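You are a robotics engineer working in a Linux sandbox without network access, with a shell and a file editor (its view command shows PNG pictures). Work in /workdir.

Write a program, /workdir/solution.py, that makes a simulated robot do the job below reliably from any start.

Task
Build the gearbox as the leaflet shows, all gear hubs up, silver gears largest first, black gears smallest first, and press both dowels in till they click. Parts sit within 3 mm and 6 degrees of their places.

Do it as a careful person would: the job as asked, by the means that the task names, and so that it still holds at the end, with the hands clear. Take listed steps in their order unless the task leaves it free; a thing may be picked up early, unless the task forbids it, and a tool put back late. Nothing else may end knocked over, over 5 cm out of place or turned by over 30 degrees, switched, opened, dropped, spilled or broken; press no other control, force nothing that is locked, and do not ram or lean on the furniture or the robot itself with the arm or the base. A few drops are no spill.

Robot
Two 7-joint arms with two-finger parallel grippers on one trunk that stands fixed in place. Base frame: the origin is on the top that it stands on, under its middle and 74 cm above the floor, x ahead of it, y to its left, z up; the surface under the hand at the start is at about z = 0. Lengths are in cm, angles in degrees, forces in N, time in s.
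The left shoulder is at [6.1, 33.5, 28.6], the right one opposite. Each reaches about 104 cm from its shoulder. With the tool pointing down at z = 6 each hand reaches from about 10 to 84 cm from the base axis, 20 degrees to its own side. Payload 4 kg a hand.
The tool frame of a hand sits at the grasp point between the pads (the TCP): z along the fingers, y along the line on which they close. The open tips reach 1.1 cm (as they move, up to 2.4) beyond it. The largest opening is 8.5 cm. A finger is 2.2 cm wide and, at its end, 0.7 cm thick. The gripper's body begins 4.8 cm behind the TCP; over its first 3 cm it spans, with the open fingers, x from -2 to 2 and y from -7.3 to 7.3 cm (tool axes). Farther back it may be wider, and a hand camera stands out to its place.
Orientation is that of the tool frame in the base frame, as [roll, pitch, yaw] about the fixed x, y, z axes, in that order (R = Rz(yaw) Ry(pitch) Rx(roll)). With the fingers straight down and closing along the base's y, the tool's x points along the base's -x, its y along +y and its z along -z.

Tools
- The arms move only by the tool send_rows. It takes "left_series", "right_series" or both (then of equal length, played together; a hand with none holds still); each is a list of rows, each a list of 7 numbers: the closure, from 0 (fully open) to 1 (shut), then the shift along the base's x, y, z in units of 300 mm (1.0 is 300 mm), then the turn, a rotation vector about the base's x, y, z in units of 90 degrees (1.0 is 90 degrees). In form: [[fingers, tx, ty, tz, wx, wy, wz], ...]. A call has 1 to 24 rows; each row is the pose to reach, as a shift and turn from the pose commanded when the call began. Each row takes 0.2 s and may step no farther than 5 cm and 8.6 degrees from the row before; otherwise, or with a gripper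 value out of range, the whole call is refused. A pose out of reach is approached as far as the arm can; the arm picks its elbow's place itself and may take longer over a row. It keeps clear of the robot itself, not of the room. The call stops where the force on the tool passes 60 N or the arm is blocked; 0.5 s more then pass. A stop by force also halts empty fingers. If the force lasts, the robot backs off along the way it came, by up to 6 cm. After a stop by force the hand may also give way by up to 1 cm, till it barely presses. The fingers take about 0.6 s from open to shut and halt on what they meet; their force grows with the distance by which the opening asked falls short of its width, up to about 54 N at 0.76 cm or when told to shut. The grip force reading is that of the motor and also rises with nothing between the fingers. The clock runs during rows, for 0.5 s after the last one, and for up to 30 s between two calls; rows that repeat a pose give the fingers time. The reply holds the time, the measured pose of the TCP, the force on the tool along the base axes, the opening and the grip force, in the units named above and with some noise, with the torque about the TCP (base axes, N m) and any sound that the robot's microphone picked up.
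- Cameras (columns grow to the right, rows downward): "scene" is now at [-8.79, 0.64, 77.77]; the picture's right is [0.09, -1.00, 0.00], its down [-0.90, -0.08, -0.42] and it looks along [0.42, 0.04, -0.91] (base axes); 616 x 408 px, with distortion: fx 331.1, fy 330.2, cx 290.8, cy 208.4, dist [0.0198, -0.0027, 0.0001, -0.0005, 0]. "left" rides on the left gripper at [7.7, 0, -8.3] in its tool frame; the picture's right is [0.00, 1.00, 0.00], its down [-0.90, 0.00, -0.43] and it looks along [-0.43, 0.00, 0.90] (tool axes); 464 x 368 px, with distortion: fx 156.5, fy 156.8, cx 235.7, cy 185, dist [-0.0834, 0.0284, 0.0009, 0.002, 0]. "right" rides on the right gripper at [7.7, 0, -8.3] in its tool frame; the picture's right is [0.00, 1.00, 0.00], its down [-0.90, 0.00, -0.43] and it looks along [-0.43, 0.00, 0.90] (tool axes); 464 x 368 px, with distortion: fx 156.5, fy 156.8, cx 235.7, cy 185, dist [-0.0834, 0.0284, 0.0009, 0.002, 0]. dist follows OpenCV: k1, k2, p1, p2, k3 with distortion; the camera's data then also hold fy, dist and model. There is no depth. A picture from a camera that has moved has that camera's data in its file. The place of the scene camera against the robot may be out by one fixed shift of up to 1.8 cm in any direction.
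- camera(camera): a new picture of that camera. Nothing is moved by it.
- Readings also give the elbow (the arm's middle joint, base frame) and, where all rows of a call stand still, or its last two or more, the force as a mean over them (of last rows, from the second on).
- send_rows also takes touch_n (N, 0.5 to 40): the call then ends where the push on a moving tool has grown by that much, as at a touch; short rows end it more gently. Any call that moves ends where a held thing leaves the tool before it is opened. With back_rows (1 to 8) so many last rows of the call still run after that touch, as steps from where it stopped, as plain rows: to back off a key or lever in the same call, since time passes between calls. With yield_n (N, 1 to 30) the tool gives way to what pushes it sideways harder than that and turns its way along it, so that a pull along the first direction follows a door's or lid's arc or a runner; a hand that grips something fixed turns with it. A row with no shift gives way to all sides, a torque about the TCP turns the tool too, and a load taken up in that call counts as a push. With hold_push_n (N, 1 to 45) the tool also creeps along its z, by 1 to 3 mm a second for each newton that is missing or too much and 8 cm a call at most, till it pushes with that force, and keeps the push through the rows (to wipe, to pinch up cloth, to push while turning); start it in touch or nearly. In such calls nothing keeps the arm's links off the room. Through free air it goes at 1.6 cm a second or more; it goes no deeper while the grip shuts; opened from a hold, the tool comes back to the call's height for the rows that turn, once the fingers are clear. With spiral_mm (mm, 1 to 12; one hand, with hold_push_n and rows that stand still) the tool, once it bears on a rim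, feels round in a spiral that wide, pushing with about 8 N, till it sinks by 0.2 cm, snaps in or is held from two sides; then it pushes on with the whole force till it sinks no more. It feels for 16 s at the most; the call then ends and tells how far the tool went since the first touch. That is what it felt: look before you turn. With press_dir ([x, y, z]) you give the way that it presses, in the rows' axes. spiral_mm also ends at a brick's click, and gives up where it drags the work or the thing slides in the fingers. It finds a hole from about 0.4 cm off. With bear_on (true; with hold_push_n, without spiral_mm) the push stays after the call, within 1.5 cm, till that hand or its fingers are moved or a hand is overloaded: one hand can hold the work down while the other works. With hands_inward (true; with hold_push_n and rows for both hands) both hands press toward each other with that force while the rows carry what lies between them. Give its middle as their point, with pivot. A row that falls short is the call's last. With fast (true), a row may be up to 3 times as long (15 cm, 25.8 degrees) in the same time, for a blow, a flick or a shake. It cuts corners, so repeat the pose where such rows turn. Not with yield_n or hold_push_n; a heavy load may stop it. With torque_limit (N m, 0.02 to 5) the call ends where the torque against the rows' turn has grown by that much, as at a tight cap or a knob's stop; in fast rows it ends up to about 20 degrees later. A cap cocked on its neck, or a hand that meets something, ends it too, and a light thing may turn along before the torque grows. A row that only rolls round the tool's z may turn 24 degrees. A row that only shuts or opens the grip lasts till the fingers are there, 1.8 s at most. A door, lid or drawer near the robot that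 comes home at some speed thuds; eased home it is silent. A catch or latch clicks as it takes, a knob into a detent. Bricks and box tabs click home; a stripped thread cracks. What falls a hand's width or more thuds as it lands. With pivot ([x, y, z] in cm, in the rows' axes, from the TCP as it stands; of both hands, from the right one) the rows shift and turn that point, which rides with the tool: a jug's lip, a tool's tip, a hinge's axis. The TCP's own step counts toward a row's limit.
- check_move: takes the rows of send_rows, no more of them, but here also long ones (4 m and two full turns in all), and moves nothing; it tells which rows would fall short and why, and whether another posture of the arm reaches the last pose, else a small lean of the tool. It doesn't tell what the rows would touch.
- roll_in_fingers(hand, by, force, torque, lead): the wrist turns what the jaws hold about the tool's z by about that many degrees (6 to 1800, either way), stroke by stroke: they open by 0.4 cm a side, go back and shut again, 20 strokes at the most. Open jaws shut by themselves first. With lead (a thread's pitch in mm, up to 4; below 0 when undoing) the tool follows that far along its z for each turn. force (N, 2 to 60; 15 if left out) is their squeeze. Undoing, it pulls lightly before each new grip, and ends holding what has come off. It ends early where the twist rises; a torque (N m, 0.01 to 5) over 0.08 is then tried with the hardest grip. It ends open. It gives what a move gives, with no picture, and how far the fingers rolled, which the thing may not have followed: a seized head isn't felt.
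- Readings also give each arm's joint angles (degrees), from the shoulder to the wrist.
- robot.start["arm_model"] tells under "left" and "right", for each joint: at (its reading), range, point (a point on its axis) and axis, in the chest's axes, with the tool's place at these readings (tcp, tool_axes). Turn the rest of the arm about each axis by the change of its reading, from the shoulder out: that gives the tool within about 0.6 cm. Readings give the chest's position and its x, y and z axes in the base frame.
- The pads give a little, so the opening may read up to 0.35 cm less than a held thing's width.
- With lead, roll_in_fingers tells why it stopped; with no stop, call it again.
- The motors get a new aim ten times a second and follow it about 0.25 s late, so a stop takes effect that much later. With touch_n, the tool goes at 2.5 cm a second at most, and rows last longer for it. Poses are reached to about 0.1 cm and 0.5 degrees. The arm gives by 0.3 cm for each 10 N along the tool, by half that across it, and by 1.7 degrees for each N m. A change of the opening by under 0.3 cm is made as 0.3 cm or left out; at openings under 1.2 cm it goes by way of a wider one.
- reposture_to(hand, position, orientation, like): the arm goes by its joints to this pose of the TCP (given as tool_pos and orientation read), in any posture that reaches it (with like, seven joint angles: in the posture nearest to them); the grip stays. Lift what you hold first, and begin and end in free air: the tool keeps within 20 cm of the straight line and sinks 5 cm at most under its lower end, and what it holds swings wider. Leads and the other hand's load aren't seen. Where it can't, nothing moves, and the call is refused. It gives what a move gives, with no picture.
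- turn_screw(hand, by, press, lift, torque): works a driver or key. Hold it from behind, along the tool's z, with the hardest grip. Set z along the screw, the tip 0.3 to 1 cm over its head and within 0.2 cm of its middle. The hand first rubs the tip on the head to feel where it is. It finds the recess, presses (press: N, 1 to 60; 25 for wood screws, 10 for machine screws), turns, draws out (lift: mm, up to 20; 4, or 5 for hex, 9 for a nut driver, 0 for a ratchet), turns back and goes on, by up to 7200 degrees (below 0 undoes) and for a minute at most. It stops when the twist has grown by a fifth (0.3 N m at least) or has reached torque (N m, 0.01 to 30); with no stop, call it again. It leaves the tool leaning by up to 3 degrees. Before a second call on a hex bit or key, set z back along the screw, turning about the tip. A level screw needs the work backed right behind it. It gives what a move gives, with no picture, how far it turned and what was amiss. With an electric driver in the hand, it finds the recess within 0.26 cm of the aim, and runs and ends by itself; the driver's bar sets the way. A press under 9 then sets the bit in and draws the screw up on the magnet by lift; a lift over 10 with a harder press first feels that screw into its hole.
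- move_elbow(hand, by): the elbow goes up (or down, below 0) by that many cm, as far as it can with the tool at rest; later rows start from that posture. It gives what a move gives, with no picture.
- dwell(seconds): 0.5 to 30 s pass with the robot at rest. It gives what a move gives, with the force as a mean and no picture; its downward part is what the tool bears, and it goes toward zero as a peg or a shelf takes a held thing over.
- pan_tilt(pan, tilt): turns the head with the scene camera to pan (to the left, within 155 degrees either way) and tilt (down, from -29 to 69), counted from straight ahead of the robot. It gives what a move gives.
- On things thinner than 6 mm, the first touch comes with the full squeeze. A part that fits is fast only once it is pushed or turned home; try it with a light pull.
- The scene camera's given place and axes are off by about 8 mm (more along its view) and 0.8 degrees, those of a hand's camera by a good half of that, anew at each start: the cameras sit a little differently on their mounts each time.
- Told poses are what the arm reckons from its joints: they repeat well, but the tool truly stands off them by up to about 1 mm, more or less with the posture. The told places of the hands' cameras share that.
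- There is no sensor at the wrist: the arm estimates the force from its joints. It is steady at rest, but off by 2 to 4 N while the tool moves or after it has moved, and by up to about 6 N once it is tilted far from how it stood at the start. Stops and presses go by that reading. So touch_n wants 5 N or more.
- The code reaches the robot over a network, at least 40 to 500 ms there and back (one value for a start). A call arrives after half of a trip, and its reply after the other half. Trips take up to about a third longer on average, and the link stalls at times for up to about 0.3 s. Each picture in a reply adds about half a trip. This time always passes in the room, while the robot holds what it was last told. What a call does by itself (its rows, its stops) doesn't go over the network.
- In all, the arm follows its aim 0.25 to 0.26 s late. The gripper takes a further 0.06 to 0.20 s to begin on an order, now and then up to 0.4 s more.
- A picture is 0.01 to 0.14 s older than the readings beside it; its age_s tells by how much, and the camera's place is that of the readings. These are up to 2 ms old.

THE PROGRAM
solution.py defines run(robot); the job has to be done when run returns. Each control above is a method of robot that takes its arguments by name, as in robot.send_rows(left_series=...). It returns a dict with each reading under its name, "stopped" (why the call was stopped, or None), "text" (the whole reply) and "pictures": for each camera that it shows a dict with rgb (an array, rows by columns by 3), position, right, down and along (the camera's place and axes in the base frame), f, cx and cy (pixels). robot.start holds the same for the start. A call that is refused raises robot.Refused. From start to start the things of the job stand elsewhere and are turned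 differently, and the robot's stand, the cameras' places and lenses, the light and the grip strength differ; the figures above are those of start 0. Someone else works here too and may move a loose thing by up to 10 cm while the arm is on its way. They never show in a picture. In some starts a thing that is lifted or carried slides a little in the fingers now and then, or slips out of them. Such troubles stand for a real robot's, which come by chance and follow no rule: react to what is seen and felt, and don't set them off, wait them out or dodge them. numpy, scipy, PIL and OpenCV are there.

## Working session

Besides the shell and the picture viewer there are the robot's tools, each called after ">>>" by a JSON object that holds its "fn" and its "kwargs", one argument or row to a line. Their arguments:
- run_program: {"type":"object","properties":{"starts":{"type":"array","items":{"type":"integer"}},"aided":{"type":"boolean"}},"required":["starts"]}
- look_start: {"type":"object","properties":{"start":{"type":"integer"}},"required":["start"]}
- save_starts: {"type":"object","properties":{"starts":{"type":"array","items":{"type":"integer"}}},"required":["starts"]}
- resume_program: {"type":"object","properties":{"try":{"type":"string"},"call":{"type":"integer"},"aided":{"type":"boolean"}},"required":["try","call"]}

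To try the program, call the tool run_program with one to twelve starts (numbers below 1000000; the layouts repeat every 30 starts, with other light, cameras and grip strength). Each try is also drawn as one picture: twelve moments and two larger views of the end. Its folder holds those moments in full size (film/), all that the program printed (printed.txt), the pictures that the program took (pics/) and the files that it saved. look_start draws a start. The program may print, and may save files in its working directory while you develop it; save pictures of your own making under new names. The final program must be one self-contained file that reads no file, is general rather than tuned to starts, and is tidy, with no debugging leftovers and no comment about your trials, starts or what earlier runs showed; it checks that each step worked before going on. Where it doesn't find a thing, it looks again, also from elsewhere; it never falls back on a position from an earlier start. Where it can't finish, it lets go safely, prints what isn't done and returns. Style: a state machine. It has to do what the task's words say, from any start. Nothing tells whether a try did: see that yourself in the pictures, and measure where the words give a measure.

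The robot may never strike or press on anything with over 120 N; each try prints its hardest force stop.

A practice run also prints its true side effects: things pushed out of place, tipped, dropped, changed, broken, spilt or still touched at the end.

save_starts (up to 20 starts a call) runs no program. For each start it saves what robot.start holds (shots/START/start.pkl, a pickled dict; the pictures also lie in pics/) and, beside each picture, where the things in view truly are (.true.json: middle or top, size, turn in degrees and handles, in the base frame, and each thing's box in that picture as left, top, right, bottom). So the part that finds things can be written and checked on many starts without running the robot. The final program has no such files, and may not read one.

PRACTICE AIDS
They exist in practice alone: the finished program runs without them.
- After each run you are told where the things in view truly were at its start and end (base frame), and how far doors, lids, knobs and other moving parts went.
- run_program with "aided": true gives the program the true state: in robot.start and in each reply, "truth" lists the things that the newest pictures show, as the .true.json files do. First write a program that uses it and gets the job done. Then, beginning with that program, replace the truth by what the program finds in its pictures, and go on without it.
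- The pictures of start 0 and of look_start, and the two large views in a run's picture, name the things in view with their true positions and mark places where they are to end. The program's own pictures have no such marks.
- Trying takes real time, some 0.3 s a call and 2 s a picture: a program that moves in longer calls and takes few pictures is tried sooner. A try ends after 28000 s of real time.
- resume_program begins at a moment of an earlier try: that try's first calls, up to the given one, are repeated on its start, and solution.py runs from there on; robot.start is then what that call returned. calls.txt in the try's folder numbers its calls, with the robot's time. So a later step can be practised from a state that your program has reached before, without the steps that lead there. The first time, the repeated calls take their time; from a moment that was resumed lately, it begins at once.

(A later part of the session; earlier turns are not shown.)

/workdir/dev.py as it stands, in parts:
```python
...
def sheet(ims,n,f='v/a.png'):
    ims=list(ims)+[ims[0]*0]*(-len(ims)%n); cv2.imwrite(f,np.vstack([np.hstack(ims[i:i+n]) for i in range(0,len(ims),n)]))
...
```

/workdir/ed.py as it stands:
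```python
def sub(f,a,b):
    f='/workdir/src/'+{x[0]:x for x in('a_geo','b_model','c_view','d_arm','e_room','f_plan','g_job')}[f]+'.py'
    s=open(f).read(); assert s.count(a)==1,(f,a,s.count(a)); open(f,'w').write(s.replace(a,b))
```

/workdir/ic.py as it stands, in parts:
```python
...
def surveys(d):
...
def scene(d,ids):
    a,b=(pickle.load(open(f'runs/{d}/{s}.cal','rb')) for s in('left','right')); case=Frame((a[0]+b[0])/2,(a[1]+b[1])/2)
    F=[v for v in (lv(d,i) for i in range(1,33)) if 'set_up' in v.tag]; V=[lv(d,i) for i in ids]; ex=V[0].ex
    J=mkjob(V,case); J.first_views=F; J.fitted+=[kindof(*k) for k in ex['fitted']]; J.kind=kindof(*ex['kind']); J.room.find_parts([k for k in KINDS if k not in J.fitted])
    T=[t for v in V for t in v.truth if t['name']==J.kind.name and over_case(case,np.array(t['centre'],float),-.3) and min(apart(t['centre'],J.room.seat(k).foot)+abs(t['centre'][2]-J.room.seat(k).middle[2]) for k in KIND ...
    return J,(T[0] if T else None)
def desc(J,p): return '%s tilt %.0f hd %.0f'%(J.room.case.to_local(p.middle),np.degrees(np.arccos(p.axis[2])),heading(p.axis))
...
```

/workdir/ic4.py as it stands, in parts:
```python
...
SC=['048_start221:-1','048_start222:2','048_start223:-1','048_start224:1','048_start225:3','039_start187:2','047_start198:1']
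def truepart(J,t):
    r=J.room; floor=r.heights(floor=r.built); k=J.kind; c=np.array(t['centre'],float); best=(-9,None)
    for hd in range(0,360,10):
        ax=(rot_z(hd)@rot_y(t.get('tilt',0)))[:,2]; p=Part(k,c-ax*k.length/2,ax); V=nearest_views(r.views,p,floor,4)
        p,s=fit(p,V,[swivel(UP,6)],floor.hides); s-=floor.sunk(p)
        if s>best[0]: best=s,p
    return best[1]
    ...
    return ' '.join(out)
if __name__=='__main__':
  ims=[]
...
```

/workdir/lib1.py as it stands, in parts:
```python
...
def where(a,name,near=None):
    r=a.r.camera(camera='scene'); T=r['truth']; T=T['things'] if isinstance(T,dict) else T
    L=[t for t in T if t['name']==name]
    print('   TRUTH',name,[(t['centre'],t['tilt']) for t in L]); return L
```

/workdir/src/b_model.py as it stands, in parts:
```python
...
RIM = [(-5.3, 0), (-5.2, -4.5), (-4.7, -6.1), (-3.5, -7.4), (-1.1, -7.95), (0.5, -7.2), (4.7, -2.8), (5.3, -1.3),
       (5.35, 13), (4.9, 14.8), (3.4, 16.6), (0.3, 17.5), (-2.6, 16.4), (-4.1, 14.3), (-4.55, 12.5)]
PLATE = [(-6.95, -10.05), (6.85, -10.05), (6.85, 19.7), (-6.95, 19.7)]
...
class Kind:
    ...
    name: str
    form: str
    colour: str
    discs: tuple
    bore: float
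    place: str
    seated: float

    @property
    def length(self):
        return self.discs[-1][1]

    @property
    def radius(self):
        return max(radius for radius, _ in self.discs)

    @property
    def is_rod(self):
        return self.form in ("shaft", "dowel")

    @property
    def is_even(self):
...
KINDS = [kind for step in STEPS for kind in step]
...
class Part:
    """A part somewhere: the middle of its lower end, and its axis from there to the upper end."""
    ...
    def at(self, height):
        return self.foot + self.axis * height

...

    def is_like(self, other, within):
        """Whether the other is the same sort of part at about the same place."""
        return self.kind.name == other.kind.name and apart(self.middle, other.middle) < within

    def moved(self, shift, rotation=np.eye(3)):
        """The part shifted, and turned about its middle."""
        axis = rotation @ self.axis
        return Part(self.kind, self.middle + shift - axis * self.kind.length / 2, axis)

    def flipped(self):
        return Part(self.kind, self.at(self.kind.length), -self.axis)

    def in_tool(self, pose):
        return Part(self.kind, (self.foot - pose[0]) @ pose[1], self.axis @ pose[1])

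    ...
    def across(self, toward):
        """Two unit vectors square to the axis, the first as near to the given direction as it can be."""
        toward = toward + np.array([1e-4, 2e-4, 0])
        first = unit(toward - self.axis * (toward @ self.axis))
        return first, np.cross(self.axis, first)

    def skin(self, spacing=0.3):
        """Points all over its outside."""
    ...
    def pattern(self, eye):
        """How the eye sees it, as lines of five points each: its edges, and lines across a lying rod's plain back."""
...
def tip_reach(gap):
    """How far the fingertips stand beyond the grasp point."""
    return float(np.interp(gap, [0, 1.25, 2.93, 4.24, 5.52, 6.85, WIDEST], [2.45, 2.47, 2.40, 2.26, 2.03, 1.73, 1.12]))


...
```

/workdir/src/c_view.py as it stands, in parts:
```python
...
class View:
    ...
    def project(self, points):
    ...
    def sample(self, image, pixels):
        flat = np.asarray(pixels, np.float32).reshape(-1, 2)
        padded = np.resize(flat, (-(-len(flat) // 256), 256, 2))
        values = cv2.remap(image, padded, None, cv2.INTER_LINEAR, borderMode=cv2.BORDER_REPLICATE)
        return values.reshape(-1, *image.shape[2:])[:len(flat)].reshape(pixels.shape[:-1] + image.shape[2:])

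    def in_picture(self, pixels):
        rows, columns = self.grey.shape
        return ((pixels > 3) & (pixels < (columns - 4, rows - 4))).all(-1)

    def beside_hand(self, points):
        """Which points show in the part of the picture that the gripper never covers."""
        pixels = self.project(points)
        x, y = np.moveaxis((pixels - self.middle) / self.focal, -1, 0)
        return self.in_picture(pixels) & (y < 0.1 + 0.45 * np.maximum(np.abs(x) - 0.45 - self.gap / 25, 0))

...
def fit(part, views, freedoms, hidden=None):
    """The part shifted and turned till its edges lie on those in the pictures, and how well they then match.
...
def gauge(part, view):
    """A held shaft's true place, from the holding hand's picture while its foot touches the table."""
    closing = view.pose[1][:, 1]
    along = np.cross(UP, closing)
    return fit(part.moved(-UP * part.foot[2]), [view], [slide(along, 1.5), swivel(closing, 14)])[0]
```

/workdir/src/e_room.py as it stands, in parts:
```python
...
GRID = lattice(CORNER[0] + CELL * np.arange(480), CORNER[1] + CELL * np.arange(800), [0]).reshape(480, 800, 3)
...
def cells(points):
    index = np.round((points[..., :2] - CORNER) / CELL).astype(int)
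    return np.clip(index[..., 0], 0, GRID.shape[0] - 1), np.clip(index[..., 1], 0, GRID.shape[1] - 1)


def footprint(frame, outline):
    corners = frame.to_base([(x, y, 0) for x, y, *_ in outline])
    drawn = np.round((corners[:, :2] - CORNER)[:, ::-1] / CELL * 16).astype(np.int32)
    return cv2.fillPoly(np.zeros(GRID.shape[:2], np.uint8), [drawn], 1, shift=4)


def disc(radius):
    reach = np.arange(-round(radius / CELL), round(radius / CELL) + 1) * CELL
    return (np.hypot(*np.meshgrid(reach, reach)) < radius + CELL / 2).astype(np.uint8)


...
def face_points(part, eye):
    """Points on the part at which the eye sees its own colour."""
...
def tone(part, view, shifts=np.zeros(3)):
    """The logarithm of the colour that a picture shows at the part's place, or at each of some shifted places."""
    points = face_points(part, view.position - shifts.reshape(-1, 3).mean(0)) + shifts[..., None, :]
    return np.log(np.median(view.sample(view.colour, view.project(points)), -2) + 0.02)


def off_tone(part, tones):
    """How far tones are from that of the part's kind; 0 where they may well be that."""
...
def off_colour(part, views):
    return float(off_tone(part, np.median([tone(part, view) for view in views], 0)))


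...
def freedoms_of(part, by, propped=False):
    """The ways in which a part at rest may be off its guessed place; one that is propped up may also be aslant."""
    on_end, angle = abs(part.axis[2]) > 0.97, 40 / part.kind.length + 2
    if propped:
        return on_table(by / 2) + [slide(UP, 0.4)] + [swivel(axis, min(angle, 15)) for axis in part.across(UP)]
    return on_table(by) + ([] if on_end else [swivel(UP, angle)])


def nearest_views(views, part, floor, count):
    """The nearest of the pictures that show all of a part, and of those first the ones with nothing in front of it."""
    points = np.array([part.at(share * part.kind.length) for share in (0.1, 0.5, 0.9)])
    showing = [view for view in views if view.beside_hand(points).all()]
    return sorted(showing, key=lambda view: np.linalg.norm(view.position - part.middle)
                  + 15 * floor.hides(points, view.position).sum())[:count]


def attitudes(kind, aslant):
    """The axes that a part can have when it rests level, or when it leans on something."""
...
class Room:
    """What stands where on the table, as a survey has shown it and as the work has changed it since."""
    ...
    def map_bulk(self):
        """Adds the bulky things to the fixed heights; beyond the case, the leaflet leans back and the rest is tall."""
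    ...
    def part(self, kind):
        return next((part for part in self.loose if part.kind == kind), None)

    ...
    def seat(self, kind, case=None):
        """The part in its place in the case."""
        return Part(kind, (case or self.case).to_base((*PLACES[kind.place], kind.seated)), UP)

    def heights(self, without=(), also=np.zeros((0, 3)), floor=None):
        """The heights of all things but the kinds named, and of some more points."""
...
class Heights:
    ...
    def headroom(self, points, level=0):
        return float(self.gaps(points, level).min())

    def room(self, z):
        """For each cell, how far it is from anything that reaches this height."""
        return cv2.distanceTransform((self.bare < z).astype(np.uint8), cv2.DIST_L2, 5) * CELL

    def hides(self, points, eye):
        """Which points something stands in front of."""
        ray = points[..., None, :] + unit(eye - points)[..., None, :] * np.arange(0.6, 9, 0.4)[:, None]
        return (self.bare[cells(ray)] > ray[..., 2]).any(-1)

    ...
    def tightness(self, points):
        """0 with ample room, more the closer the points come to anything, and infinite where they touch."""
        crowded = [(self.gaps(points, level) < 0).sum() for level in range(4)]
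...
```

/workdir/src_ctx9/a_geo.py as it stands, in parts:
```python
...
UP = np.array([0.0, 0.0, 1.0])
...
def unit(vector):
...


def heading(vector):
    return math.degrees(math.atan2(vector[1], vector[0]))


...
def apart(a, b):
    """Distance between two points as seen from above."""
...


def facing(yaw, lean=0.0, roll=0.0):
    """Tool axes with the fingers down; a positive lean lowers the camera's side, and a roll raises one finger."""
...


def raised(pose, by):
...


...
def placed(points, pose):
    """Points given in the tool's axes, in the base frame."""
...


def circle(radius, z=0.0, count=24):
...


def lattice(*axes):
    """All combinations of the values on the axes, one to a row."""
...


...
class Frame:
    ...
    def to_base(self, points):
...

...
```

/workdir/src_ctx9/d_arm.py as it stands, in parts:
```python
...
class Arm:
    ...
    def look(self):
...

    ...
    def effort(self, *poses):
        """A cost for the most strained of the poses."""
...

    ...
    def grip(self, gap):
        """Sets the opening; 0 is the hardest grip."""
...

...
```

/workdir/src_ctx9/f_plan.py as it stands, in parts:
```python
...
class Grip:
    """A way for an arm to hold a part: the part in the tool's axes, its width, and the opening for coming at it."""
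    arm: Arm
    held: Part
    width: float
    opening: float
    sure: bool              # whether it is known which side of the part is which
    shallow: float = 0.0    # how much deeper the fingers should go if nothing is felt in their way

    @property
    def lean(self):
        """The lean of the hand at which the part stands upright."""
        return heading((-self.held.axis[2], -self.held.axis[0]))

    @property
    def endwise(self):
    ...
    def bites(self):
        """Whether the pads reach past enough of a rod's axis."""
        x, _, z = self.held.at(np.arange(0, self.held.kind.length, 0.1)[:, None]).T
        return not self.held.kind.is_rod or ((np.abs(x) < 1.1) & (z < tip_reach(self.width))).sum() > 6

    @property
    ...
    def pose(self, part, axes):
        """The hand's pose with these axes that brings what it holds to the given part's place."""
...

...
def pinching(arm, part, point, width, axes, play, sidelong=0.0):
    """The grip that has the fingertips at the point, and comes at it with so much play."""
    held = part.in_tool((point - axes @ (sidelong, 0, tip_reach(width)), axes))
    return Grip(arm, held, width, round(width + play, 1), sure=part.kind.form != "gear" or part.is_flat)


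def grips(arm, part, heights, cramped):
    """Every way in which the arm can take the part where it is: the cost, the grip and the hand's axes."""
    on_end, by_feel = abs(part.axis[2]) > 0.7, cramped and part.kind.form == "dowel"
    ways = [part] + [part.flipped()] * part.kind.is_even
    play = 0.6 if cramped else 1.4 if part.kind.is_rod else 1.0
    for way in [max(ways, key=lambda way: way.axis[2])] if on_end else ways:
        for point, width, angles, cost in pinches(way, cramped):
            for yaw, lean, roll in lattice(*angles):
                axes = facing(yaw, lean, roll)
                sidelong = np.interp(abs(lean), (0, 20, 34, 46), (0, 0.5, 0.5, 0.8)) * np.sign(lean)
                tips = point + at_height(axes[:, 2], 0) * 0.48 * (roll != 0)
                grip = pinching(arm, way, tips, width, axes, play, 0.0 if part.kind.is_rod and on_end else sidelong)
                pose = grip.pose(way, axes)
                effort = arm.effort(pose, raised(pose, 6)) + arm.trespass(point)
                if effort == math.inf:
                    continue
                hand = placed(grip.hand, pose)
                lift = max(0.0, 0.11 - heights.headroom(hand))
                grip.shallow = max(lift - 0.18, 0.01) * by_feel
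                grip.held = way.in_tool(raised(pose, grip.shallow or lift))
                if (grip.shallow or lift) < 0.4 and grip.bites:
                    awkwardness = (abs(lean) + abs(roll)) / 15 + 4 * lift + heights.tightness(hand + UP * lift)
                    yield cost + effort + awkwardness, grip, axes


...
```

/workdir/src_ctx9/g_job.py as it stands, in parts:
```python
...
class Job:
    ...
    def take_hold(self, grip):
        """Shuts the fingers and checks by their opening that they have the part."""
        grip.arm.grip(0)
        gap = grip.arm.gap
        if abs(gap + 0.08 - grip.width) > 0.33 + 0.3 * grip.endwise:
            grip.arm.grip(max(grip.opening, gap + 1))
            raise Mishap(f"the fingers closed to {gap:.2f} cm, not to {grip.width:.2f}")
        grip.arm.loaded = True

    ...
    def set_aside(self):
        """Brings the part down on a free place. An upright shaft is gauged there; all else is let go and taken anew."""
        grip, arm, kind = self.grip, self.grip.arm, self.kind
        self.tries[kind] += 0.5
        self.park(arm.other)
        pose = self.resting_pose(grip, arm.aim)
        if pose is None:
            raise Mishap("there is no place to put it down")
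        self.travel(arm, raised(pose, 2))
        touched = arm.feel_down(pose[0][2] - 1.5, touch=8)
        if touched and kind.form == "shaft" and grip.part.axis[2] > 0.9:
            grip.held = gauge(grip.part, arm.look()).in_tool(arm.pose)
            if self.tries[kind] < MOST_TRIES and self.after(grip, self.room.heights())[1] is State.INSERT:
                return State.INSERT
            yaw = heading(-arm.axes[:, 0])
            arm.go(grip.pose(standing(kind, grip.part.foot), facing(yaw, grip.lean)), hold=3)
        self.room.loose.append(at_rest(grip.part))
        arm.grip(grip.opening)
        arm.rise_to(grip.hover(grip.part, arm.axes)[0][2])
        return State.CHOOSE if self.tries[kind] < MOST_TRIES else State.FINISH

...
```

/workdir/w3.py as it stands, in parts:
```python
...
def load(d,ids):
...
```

View /workdir/v/a.png

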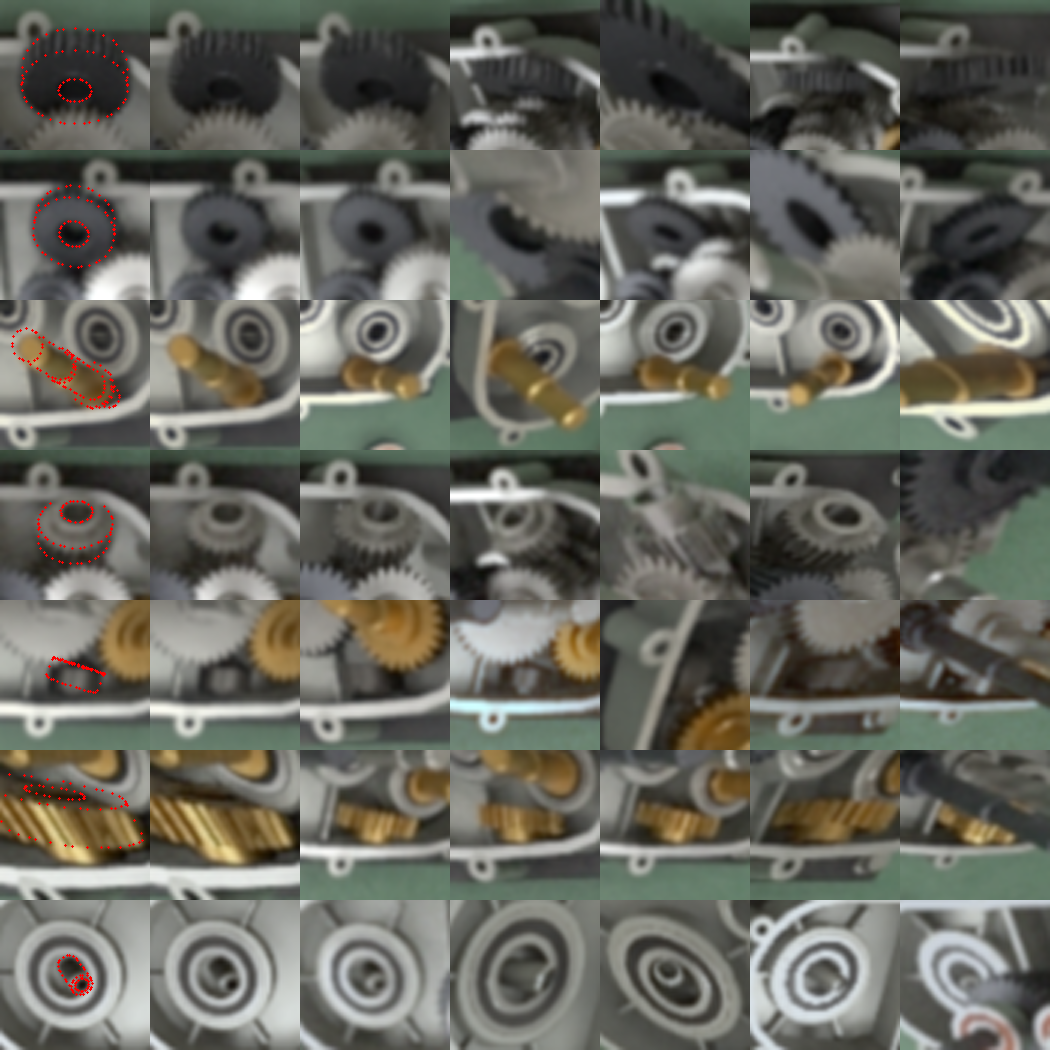

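```bash
cd /workdir && cat > ic5.py <<'E'
from ic4 import *
def pairs(J): return [(v,o) for v in J.room.views for o in J.first_views if v.side==o.side and np.linalg.norm(v.position-o.position)<.3 and np.abs(v.axes-o.axes).max()<.01]
def sc(a):
    d,n=a.split(':'); f='cache/sc_'+a.replace(':','_')+'.pk'; ids=surveys(d)[int(n)]
    if not os.path.exists(f):
        J,t=scene(d,ids); r=J.room
        if J.kind.form!='dowel': r.loose=[p for p in r.loose if p.kind!=J.kind]
        p=truepart(J,t); pickle.dump(([(KINDS.index(q.kind),q.foot,q.axis) for q in r.loose],(p.foot,p.axis)),open(f,'wb'))
    o=Room.find_parts; Room.find_parts=lambda *a:None; J,t=scene(d,ids); Room.find_parts=o
    L,T=pickle.load(open(f,'rb')); J.room.loose=[Part(KINDS[i],f,x) for i,f,x in L]; J.room.map_bulk()
    return J,Part(J.kind,*T)
if __name__=='__main__':
  ims=[]
  for a in [SC[i] for i in (0,1,3,4)]:
    J,p=sc(a); P=pairs(J); c=J.room.case.to_base((0,3,4)); P=sorted([x for x in P if x[0].beside_hand(p.middle)],key=lambda x:apart(x[0].position,c))[:4]
    for v,o in P:
        s=11; G=lattice(np.arange(9,-9,-1/s),np.arange(18,-10,-1/s),[4.]).reshape(18*s,-1,3); Q=J.room.case.to_base(G)
        n,b=(np.log(x.sample(x.colour,x.project(Q))+.05) for x in(v,o)); ims.append(gam(.55+.45*(n-b),1))
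  sheet(ims,4)
E
python ic5.py
```

```text
(no output)
```

View /workdir/v/a.png

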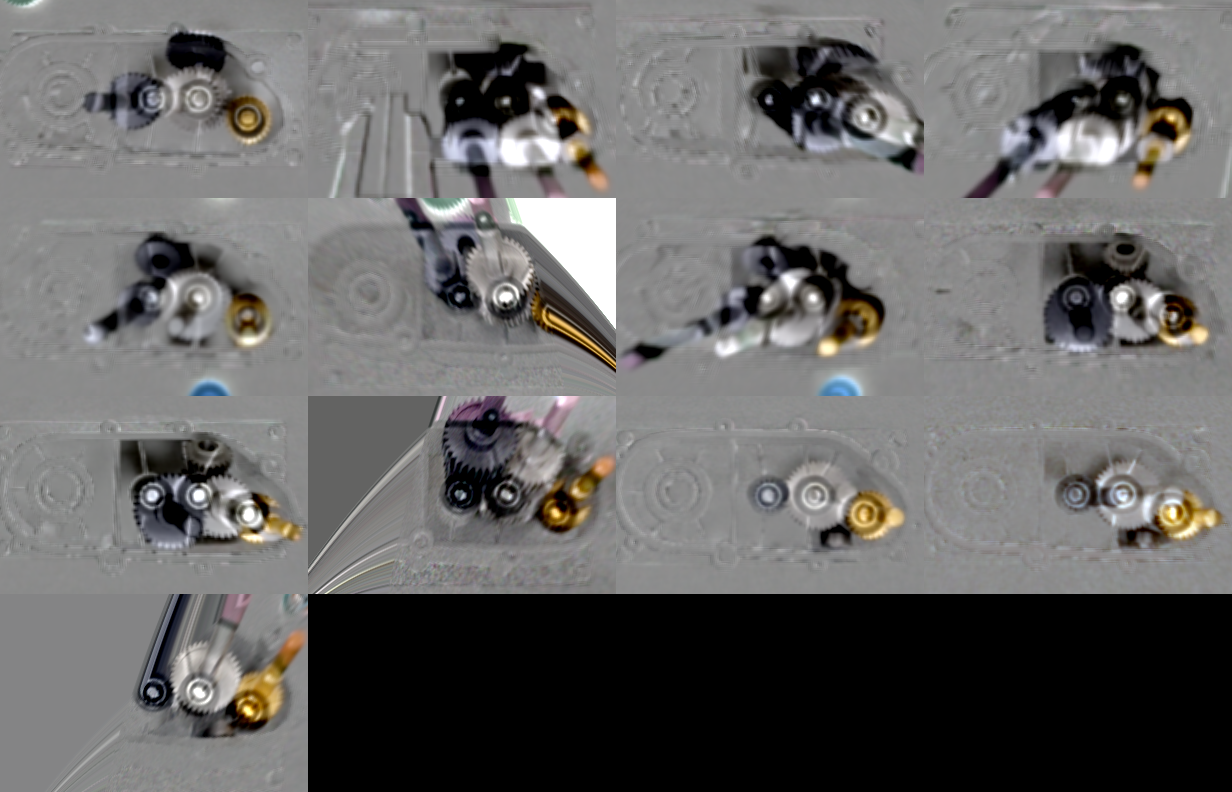

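```bash
cd /workdir && cat > ic6.py <<'E'
from ic5 import *
import copy
GAIN=float(os.environ.get('G',.45)); NEUT=float(os.environ.get('N',.25)); REG=float(os.environ.get('R',.4))
def since(view,old,corners,known):
    warp=cv2.getPerspectiveTransform(*(np.float32(e.project(corners)) for e in(old,view)))
    before=cv2.warpPerspective(old.colour,warp,view.grey.shape[::-1],borderMode=cv2.BORDER_REPLICATE)
    w=copy.copy(view); d=GAIN*np.log((view.colour+.05)/(before+.05)); w.features=d+2*(d-d.mean(2,keepdims=True))
    m=np.zeros(view.grey.shape,np.uint8); px=np.round(view.project(known)).astype(int); px=px[view.in_picture(px)]; m[px[:,1],px[:,0]]=1
    w.features[cv2.dilate(m,np.ones((3,3)))>0]=np.nan
    return w
def pattern_match(view, part, lines, is_edge, width):
    pixels = view.project(lines)
    along = unit(np.gradient(pixels, axis=-2))
    step = width * np.stack([along[..., 1], -along[..., 0]], -1)
    change = (view.sample(view.features, pixels + step) - view.sample(view.features, pixels - step)).mean(-2)
    strength = np.linalg.norm(change[..., :4 if part.is_lying_shaft else 3], axis=-1)
    strength = np.nan_to_num(strength/(strength + 0.25),nan=NEUT)
    clutter = np.maximum(strength[..., ~is_edge] - 0.12, 0).sum(-1) / max((~is_edge).sum(), 4)
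    return strength[..., is_edge].mean(-1) - 1.2 * clutter
import dev; dev.pattern_match=pattern_match
def novel(view,points):
    s=np.linalg.norm(view.sample(view.features,view.project(points)),axis=-1)
    return np.nan_to_num(np.minimum(s/.15,1),nan=.8)
def search(J,kind):
    r=J.room; floor=r.heights(floor=r.built); known=np.concatenate([np.zeros((0,3))]+[r.seat(k).skin(.12) for k in r.fitted]); c=r.case.to_base((0,4,4))
    W=[since(v,o,r.case.to_base([(x,y,4) for x,y in PLATE]),known) for v,o in pairs(J) if v.beside_hand(c) and apart(v.position,c)<24]
    inside=cv2.dilate(footprint(r.case,RIM),disc(.6))[::2,::2]>0; spots=GRID[::2,::2][inside]
    pts=np.concatenate([spots+UP*z for z in np.arange(2.7,13,.4)]); pts=pts[(pts[:,2]>floor.bare[cells(pts)]-1)&(pts[:,2]<cv2.dilate(floor.bare,disc(kind.radius))[cells(pts)]+.5+max(kind.radius,kind.length/2))]
    ring=np.r_[circle(.6*kind.radius,0,6)]; nv=[]
    for w in W: nv.append(np.where(w.beside_hand(pts)&~floor.hides(pts,w.position),novel(w,pts[:,None]+ring).mean(1),np.nan))
    nv=np.array(nv); n0=len(pts); pts=pts[(np.nan_to_num(nv,nan=1).min(0)>.6)&np.isfinite(nv).any(0)]; print('  views',len(W),'pts',n0,len(pts))
    out=[]; patches=np.floor(pts[:,:2]/6)@(100,1)
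    for here in (pts[patches==q] for q in np.unique(patches)):
        show=[w.beside_hand(here)&~floor.hides(here,w.position) for w in W]
        for axis in attitudes(kind,False)+attitudes(kind,True):
            shape=Part(kind,-axis*kind.length/2,axis); skin=shape.skin(.6); gap=here[:,None,2]+skin[:,2]-floor.bare[cells(here[:,None]+skin)]
            sunk=(gap<-.4).mean(1); ok=(sunk<.15)&(gap.min(1)<.4); tot,cnt=np.zeros((2,len(here)))
            for w,s in zip(W,show):
                s=s&ok
                if s.any():
                    m=here[s]; lines,e=shape.pattern(w.position-m.mean(0)); f=face_points(shape,w.position-m.mean(0))
                    tot[s]+=pattern_match(w,shape,lines[:,1::2]+m[:,None,None],e,1.5)-.22*off_tone(shape,tone(shape,w,m))-REG*(1-novel(w,f+m[:,None]).mean(1)); cnt+=s
            cost=.6*sunk-tot/(cnt+.3)
            out+=[(cost[i],shape.moved(here[i])) for i in np.argsort(cost)[:4] if ok[i]]
    G=[];res=[]
    for c0,g in sorted(out,key=cost_of):
        if len(G)<16 and all(np.linalg.norm(g.middle-o.middle)>.6 or abs(g.axis@o.axis)<.8 for o in G):
            G.append(g); V=nearest_views(W,g,floor,4); p=g
            for _ in range(2): p,s=fit(p,V,freedoms_of(p,.8,True),floor.hides)
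            V=[w for w in V if not floor.hides(p.middle,w.position)] or V
            res.append((.22*off_colour(p,V)+REG*(1-np.mean([novel(w,face_points(p,w.position)).mean() for w in V]))+.6*floor.sunk(p)-s,c0,p))
    return sorted(res,key=cost_of)
if __name__=='__main__':
  for i in sys.argv[1:]:
    a=SC[int(i)] if i.isdigit() else i; J,T=sc(a); t0=time.time(); print(a,J.kind.name,desc(J,T))
    for c,c0,p in search(J,J.kind)[:4]: print('     %.2f %.2f'%(c,c0),desc(J,p),'off %.2f %.0f'%(np.linalg.norm(p.middle-T.middle),np.degrees(np.arccos(min(abs(p.axis@T.axis),1)))))
    print('  %.0fs'%(time.time()-t0),flush=True)
E
(timeout 570 python ic6.py 0 1 2 > a.out 2>&1 &) ; timeout 570 python ic6.py 3 4 5 6 > b.out 2>&1; sleep 20; cat a.out b.out
```

```text
048_start221:-1 large black gear [4.2  0.01 5.4 ] tilt 120 hd 0
  views 4 pts 27224 5904
     -0.43 -0.38 [ 4.38 -0.52  6.7 ] tilt 65 hd -21 off 1.42 59
     -0.43 -0.32 [ 4.38 -0.52  6.71] tilt 64 hd -21 off 1.42 59
     -0.42 -0.35 [ 4.85 -0.22  5.26] tilt 101 hd 169 off 0.70 42
     -0.40 -0.37 [4.7  0.94 6.47] tilt 73 hd 8 off 1.50 48
  56s
048_start222:2 medium black gear [3.71 3.15 4.6 ] tilt 151 hd 2
  views 3 pts 24873 8049
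     -0.51 -0.41 [3.91 3.2  4.71] tilt 147 hd -7 off 0.23 5
     -0.51 -0.41 [3.86 3.27 4.68] tilt 147 hd 2 off 0.20 4
     -0.50 -0.47 [3.93 2.91 4.88] tilt 42 hd 153 off 0.42 21
     -0.50 -0.43 [3.88 3.24 4.7 ] tilt 147 hd 2 off 0.21 4
  63s
048_start224:1 small silver gear [3.93 0.31 6.5 ] tilt 52 hd 8
  views 3 pts 23254 9320
     -0.39 -0.31 [4.22 2.2  6.09] tilt 91 hd 180 off 1.96 38
     -0.37 -0.37 [3.94 0.23 6.01] tilt 137 hd 176 off 0.50 12
     -0.36 -0.34 [3.8  0.14 5.79] tilt 116 hd -176 off 0.74 12
     -0.35 -0.29 [3.78 0.23 5.3 ] tilt 122 hd 167 off 1.22 18
  56s
048_start225:3 kick ratchet [-3.73 -2.04  3.6 ] tilt 90 hd 165
  views 3 pts 19199 5278
     -0.39 -0.29 [-4.13 -0.83  4.91] tilt 55 hd 2 off 1.83 39
     -0.39 -0.37 [-3.91 -0.9   4.61] tilt 55 hd 2 off 1.53 38
     -0.39 -0.31 [-3.91 -0.9   4.61] tilt 55 hd 2 off 1.53 38
     -0.38 -0.33 [-4.31 -2.19  3.2 ] tilt 84 hd 0 off 0.72 16
  37s
039_start187:2 kick pinion [-3.99 -2.14  4.  ] tilt 90 hd 171
  views 4 pts 24027 4018
     -0.47 -0.39 [-3.36 -1.37  4.32] tilt 54 hd 1 off 1.04 37
     -0.47 -0.39 [-3.76 -1.77  3.87] tilt 85 hd 17 off 0.46 27
     -0.47 -0.38 [-3.35 -1.38  4.31] tilt 54 hd 1 off 1.04 37
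     -0.45 -0.39 [-3.39 -1.32  4.42] tilt 52 hd 2 off 1.09 39
  66s
047_start198:1 hollow dowel [ 0.51 12.27  3.5 ] tilt 144 hd 57
  views 4 pts 14810 5475
     -0.40 -0.31 [ 0.38 12.22  2.86] tilt 34 hd 10 off 0.65 63
     -0.32 -0.33 [ 1.34 12.16  2.2 ] tilt 20 hd 151 off 1.55 39
     -0.29 -0.28 [3.82 4.66 3.67] tilt 88 hd -4 off 8.29 75
     -0.27 -0.26 [4.58 3.9  5.3 ] tilt 10 hd -81 off 9.48 29
  21s
```

```bash
cd /workdir && cat > ic7.py <<'E'
from ic5 import *
for i in sys.argv[1:]:
    a=SC[int(i)] if i.isdigit() else i; J,T=sc(a); J.room.loose.append(T); print(a,J.kind.name,desc(J,T)); show(J,T)
E
(timeout 570 python ic7.py 0 1 2 > a.out 2>&1 &) ; timeout 570 python ic7.py 3 4 5 6 > b.out 2>&1; sleep 5; cat a.out b.out; cat runs/048_start223/moves.txt | tail -1 | cut -c1-50
```

```text
048_start221:-1 large black gear [4.2  0.01 5.4 ] tilt 120 hd 0
    NONE
048_start222:2 medium black gear [3.71 3.15 4.6 ] tilt 151 hd 2
    NONE
048_start223:-1 short kick spindle [-3.46 -3.87  6.2 ] tilt 13 hd -14
    right w 1.16 yaw -45 lean 0 roll 0 held [ 0.41 -0.25  4.56] tight 0.0 (np.float64(0.311796809079181), <State.INSERT: 9>) 1s
048_start224:1 small silver gear [3.93 0.31 6.5 ] tilt 52 hd 8
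    NONE
048_start225:3 kick ratchet [-3.73 -2.04  3.6 ] tilt 90 hd 165
    NONE
039_start187:2 kick pinion [-3.99 -2.14  4.  ] tilt 90 hd 171
    NONE
047_start198:1 hollow dowel [ 0.51 12.27  3.5 ] tilt 144 hd 57
   cramped left w 1.2 yaw -123 lean 0 roll 0 held [ 0.18 -0.    2.78] tight inf (2.826360444086915, <State.INSERT: 9>) 0s
128 NOTE found 15
```

```bash
cd /workdir && cat > ic8.py <<'E'
from ic5 import *
for i in sys.argv[1:]:
    a=SC[int(i)] if i.isdigit() else i; J,T=sc(a); J.room.loose.append(T); print(a,J.kind.name,desc(J,T),T.middle); h=J.room.heights(without=[T.kind]); r=T.kind.radius; c=T.at(.5); res=[]
    for arm in J.arms:
      # by diameter
      u,w=T.across(UP); 
      for spin in (0,20,-20,40,-40):
        for sg in(1,-1):
          cl=sg*(np.cos(np.radians(spin))*w+np.sin(np.radians(spin))*u); roll=np.degrees(np.arcsin(cl[2])); yaw=heading(cl)-90
          for lean in range(-48,49,8):
            ax=facing(yaw,lean,roll)
            for sl in(0,.5,-.5,.9,-.9):
              for past in(.6,.1):
                g=pinching(arm,T,c+ax[:,2]*past,2*r,ax,1.0,sl); pose=g.pose(T,ax); e=arm.effort(pose,raised(pose,6)); hr=h.headroom(placed(g.hand,pose))
                if hr>0: res.append((e+h.tightness(placed(g.hand,pose)),'dia',arm.side,spin,'lean',lean,'roll %.0f'%roll,sl,past,'e %.1f'%e))
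      for sg in(1,-1):
        cl=sg*T.axis; roll=np.degrees(np.arcsin(cl[2])); yaw=heading(cl)-90
        for roll in {roll,roll*.6}:
         for lean in range(-48,49,8):
            ax=facing(yaw,lean,roll)
            for depth in(.6,1.):
              for play in(1.2,2.4):
                g=pinching(arm,T,c-ax[:,2]*(r-depth),1.2,ax,play,0); pose=g.pose(T,ax); e=arm.effort(pose,raised(pose,6)); hr=h.headroom(placed(g.hand,pose))
                if hr>0: res.append((e+h.tightness(placed(g.hand,pose))-depth-play,'face',arm.side,'lean',lean,'roll %.0f'%roll,depth,play,'e %.1f'%e))
    for k in('dia','face'):
        R=sorted([x for x in res if x[1]==k],key=cost_of); print('  ',k,len(R),sum(x[0]<1e9 for x in R))
        for x in R[:2]: print('      %.1f'%x[0],*x[1:])
E
(timeout 570 python ic8.py 0 1  > a.out 2>&1 &) ; timeout 570 python ic8.py 3 4 5 > b.out 2>&1; sleep 2; cat a.out b.out
```

```text
048_start221:-1 large black gear [4.2  0.01 5.4 ] tilt 120 hd 0 [37.7  2.2  5.4]
   dia 36 29
      2.0 dia right 0 lean -8 roll 0 -0.9 0.1 e 0.3
      2.0 dia left 0 lean -8 roll 0 -0.9 0.1 e 0.4
   face 128 104
      -1.8 face left lean 0 roll 30 0.6 2.4 e 0.2
      -1.8 face right lean 0 roll -30 0.6 2.4 e 0.3
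048_start222:2 medium black gear [3.71 3.15 4.6 ] tilt 151 hd 2 [32.2  5.4  4.6]
   dia 0 0
   face 0 0
048_start224:1 small silver gear [3.93 0.31 6.5 ] tilt 52 hd 8 [32.4 -7.5  6.5]
   dia 60 44
      0.9 dia left 0 lean 16 roll 0 -0.9 0.1 e 0.2
      0.9 dia right 0 lean 16 roll 0 -0.9 0.1 e 0.2
   face 0 0
048_start225:3 kick ratchet [-3.73 -2.04  3.6 ] tilt 90 hd 165 [29.8 -9.8  3.6]
   dia 0 0
   face 0 0
039_start187:2 kick pinion [-3.99 -2.14  4.  ] tilt 90 hd 171 [ 29.5 -14.9   4. ]
   dia 0 0
   face 0 0
```

```bash
cd /workdir && python - <<'E'
from ed import sub
sub('b','''    def is_like(self, other, within):''','''    @property
    def is_stray(self):
        """Whether it rests on or against something, so that its attitude cannot be told exactly."""
        return bool(0.15 < abs(self.axis[2]) < 0.99) if self.kind.is_rod else not self.is_flat

    def is_like(self, other, within):''')
sub('f','''    sure: bool              # whether it is known which side of the part is which
''','''    sure: bool              # whether it is known well enough how the part sits in the fingers
''')
sub('f','''        """Whether the pads reach past enough of a rod's axis."""
        x, _, z = self.held.at(np.arange(0, self.held.kind.length, 0.1)[:, None]).T
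        return not self.held.kind.is_rod or ((np.abs(x) < 1.1) & (z < tip_reach(self.width))).sum() > 6
''','''        """Whether the pads reach past enough of a rod's axis, or near enough to where a stray disc is widest."""
        if self.held.kind.is_rod:
            x, _, z = self.held.at(np.arange(0, self.held.kind.length, 0.1)[:, None]).T
            return ((np.abs(x) < 1.1) & (z < tip_reach(self.width))).sum() > 6
        x, y, z = self.held.skin().T
        return self.sure or y[(np.abs(x) < 0.85) & (z < tip_reach(self.width) - 0.25)].max(initial=0) > 0.44 * self.width
''')
sub('f','''sure=part.kind.form != "gear" or part.is_flat)''','''sure=not part.is_stray)''')
sub('f','''    ways = [part] + [part.flipped()] * part.kind.is_even
    play = 0.6 if cramped else 1.4 if part.kind.is_rod else 1.0
''','''    ways, wedged = [part] + [part.flipped()] * part.kind.is_even, part.is_stray and not part.kind.is_rod
    play = (0.6 if cramped else 1.4 if part.kind.is_rod else 1.0) * (1.5 if wedged else 1)
    shifts, most_lift = ((0, 0.45, -0.45, 0.9, -0.9), 1.6) if wedged else ([0], 0.4)
''')
sub('f','''            for yaw, lean, roll in lattice(*angles):
                axes = facing(yaw, lean, roll)
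                sidelong = np.interp(abs(lean), (0, 20, 34, 46), (0, 0.5, 0.5, 0.8)) * np.sign(lean)
''','''            for yaw, lean, roll, shift in lattice(*angles, shifts):
                axes = facing(yaw, lean, roll)
                sidelong = np.interp(abs(lean), (0, 20, 34, 46), (0, 0.5, 0.5, 0.8)) * np.sign(lean) + shift
''')
sub('f','''                if (grip.shallow or lift) < 0.4 and grip.bites:
                    awkwardness = (abs(lean) + abs(roll)) / 15 + 4 * lift + heights.tightness(hand + UP * lift)
                    yield cost + effort + awkwardness, grip, axes
''','''                if (grip.shallow or lift) < most_lift and grip.bites:
                    awkwardness = (abs(lean) + abs(roll)) / 15 + 4 * lift + 3 * abs(shift)
                    yield cost + effort + awkwardness + heights.tightness(hand + UP * lift), grip, axes
''')
sub('g','''        if abs(gap + 0.08 - grip.width) > 0.33 + 0.3 * grip.endwise:''','''        if abs(gap + 0.08 - grip.width) > 0.33 + 0.3 * grip.endwise + 0.12 * grip.width * (not grip.sure):''')
sub('g','''            grip.held = gauge(grip.part, arm.look()).in_tool(arm.pose)
''','''            grip.held, grip.sure = gauge(grip.part, arm.look()).in_tool(arm.pose), True
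''')
E
(timeout 570 python ic7.py 0 1 2 > a.out 2>&1 &) ; timeout 570 python ic7.py 3 4 5 6 > b.out 2>&1; sleep 5; cat a.out b.out; grep -h "NOTE verify kick" runs/039_start187/moves.txt runs/048_start225/moves.txt | cut -c1-150 | tail -22; cat runs/048_start225/left.cal | python -c "import pickle,sys; print(pickle.load(sys.stdin.buffer)[0])"
```

```text
048_start221:-1 large black gear [4.2  0.01 5.4 ] tilt 120 hd 0
    left w 4.7 yaw -180 lean 0 roll 0 held [ 0.26 -0.    2.52] tight 2.1 (27.0, <State.SET_ASIDE: 8>) 0s
048_start222:2 medium black gear [3.71 3.15 4.6 ] tilt 151 hd 2
    left w 4.0 yaw -178 lean 0 roll 0 held [-0.75  0.    3.08] tight 1.4 (25.0, <State.SET_ASIDE: 8>) 0s
048_start223:-1 short kick spindle [-3.46 -3.87  6.2 ] tilt 13 hd -14
    right w 1.16 yaw 120 lean 0 roll 0 held [-0.34  0.35  4.56] tight 0.0 (25.0, <State.SET_ASIDE: 8>) 0s
048_start224:1 small silver gear [3.93 0.31 6.5 ] tilt 52 hd 8
    right w 3.5 yaw -172 lean 12 roll 0 held [-0.53 -0.    1.55] tight 3.2 (25.0, <State.SET_ASIDE: 8>) 0s
048_start225:3 kick ratchet [-3.73 -2.04  3.6 ] tilt 90 hd 165
    NONE
039_start187:2 kick pinion [-3.99 -2.14  4.  ] tilt 90 hd 171
    NONE
047_start198:1 hollow dowel [ 0.51 12.27  3.5 ] tilt 144 hd 57
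   cramped left w 1.2 yaw -123 lean 0 roll 0 held [ 0.18 -0.    2.78] tight inf (25.0, <State.SET_ASIDE: 8>) 0s
521 NOTE verify kick ratchet [32.36  8.31  5.19] [ 0.39 -0.25  0.89] -> (array([33.16,  8.21,  4.24]), array([ 0.43, -0.13,  0.9 ])) [-0.16 -0.2 ]
529 NOTE verify kick ratchet [29.87  4.3   6.27] [ 0.58 -0.13  0.8 ] -> (array([30.62,  4.99,  5.7 ]), array([0., 0., 1.])) [-0.27 -0.26]
537 NOTE verify kick ratchet [29.15  4.62  6.45] [-0.99  0.1   0.04] -> (array([29.07,  5.02,  6.55]), array([-0.92,  0.39,  0.04])) [-0.09 -0.16]
545 NOTE verify kick ratchet [31.01  8.09  6.26] [-0.6   0.73  0.33] -> (array([31.26,  7.25,  5.7 ]), array([0., 0., 1.])) [-0.27 -0.26]
555 NOTE verify kick ratchet [ 34.25 -13.59   6.19] [ 0.86 -0.38 -0.34] -> (array([ 33.25, -13.78,   4.31]), array([ 0.59, -0.69, -0.42])) [ 0.26 -0.2
674 NOTE verify kick ratchet [38.33 -9.79  6.3 ] [ 0.91 -0.4  -0.08] -> (array([38.31, -9.95,  6.36]), array([ 0.89, -0.45, -0.11])) [-0.23 -0.29]
685 NOTE verify kick ratchet [38.88 10.68  1.8 ] [-0.15  0.93  0.34] -> (array([39.64, 11.46,  1.9 ]), array([0., 0., 1.])) [0.01 0.52]
693 NOTE verify kick ratchet [35.57 11.84  1.28] [ 0.    0.98 -0.19] -> (array([34.97, 11.06,  1.35]), array([ 0.,  0., -1.])) [-0.06  0.58]
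770 NOTE verify kick ratchet [38.31 -9.95  6.36] [ 0.89 -0.45 -0.11] -> (array([ 37.67, -11.13,   5.96]), array([ 0.75, -0.57, -0.32])) [-0.26 -0.31]
780 NOTE verify kick ratchet [29.56 10.3   1.35] [0. 0. 1.] -> (array([28.54, 11.37,  1.34]), array([-0.04,  0.94,  0.33])) [-0.03 -0.15]
790 NOTE verify kick ratchet [ 51.81 -23.87   0.5 ] [0. 0. 1.] -> (array([ 51.67, -23.51,   0.5 ]), array([0., 0., 1.])) [ 0.09 -0.05]
800 NOTE verify kick ratchet [27.5  11.03  1.48] [-0.71  0.7  -0.05] -> (array([27.02, 10.45,  1.35]), array([-0.84,  0.55, -0.02])) [ 0.34 -0.12]
934 NOTE verify kick ratchet [ 37.67 -11.13   5.96] [ 0.75 -0.57 -0.32] -> (array([ 37.01, -10.3 ,   5.7 ]), array([ 0.,  0., -1.])) [-0.26 -0.18]
945 NOTE verify kick ratchet [29.59 10.33  1.35] [0. 0. 1.] -> (array([28.6 , 10.88,  1.35]), array([0., 0., 1.])) [-0.04  0.15]
1082 NOTE verify kick ratchet [ 37.01 -10.3    5.7 ] [ 0.  0. -1.] -> (array([ 36.96, -10.61,   6.  ]), array([-0.71,  0.43, -0.55])) [-0.17 -0.28]
1093 NOTE verify kick ratchet [38.77  9.37  2.13] [-0.12  0.58  0.81] -> (array([39.59, 10.23,  1.9 ]), array([0., 0., 1.])) [-0.    0.11]
1210 NOTE verify kick ratchet [ 36.96 -10.61   6.  ] [-0.71  0.43 -0.55] -> (array([37.19, -9.73,  5.7 ]), array([ 0.,  0., -1.])) [-0.25 -0.13]
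1221 NOTE verify kick ratchet [38.8   9.25  2.02] [-0.22  0.58  0.78] -> (array([39.27, 10.15,  1.9 ]), array([0., 0., 1.])) [-0.2   0.44]
1229 NOTE verify kick ratchet [29.62 10.37  1.35] [0. 0. 1.] -> (array([28.63, 10.92,  1.35]), array([0., 0., 1.])) [-0.04 -0.07]
1238 NOTE verify kick ratchet [ 24.37 -27.55   1.65] [-0.23  0.95 -0.2 ] -> (array([ 25.17, -27.6 ,   1.5 ]), array([ 0.,  0., -1.])) [-0.24  0.77]
1249 NOTE verify kick ratchet [27.42 11.02  1.52] [-0.77  0.64 -0.03] -> (array([27.  , 10.48,  1.34]), array([-0.81,  0.58,  0.01])) [0.34 0.09]
1261 NOTE verify kick ratchet [39.44 11.27  1.72] [ 0.4   0.86 -0.32] -> (array([38.56, 10.78,  1.3 ]), array([-0.12,  0.98,  0.14])) [ 0.09 -0.02]
[33.58335935 -7.73366347  0.        ]
```

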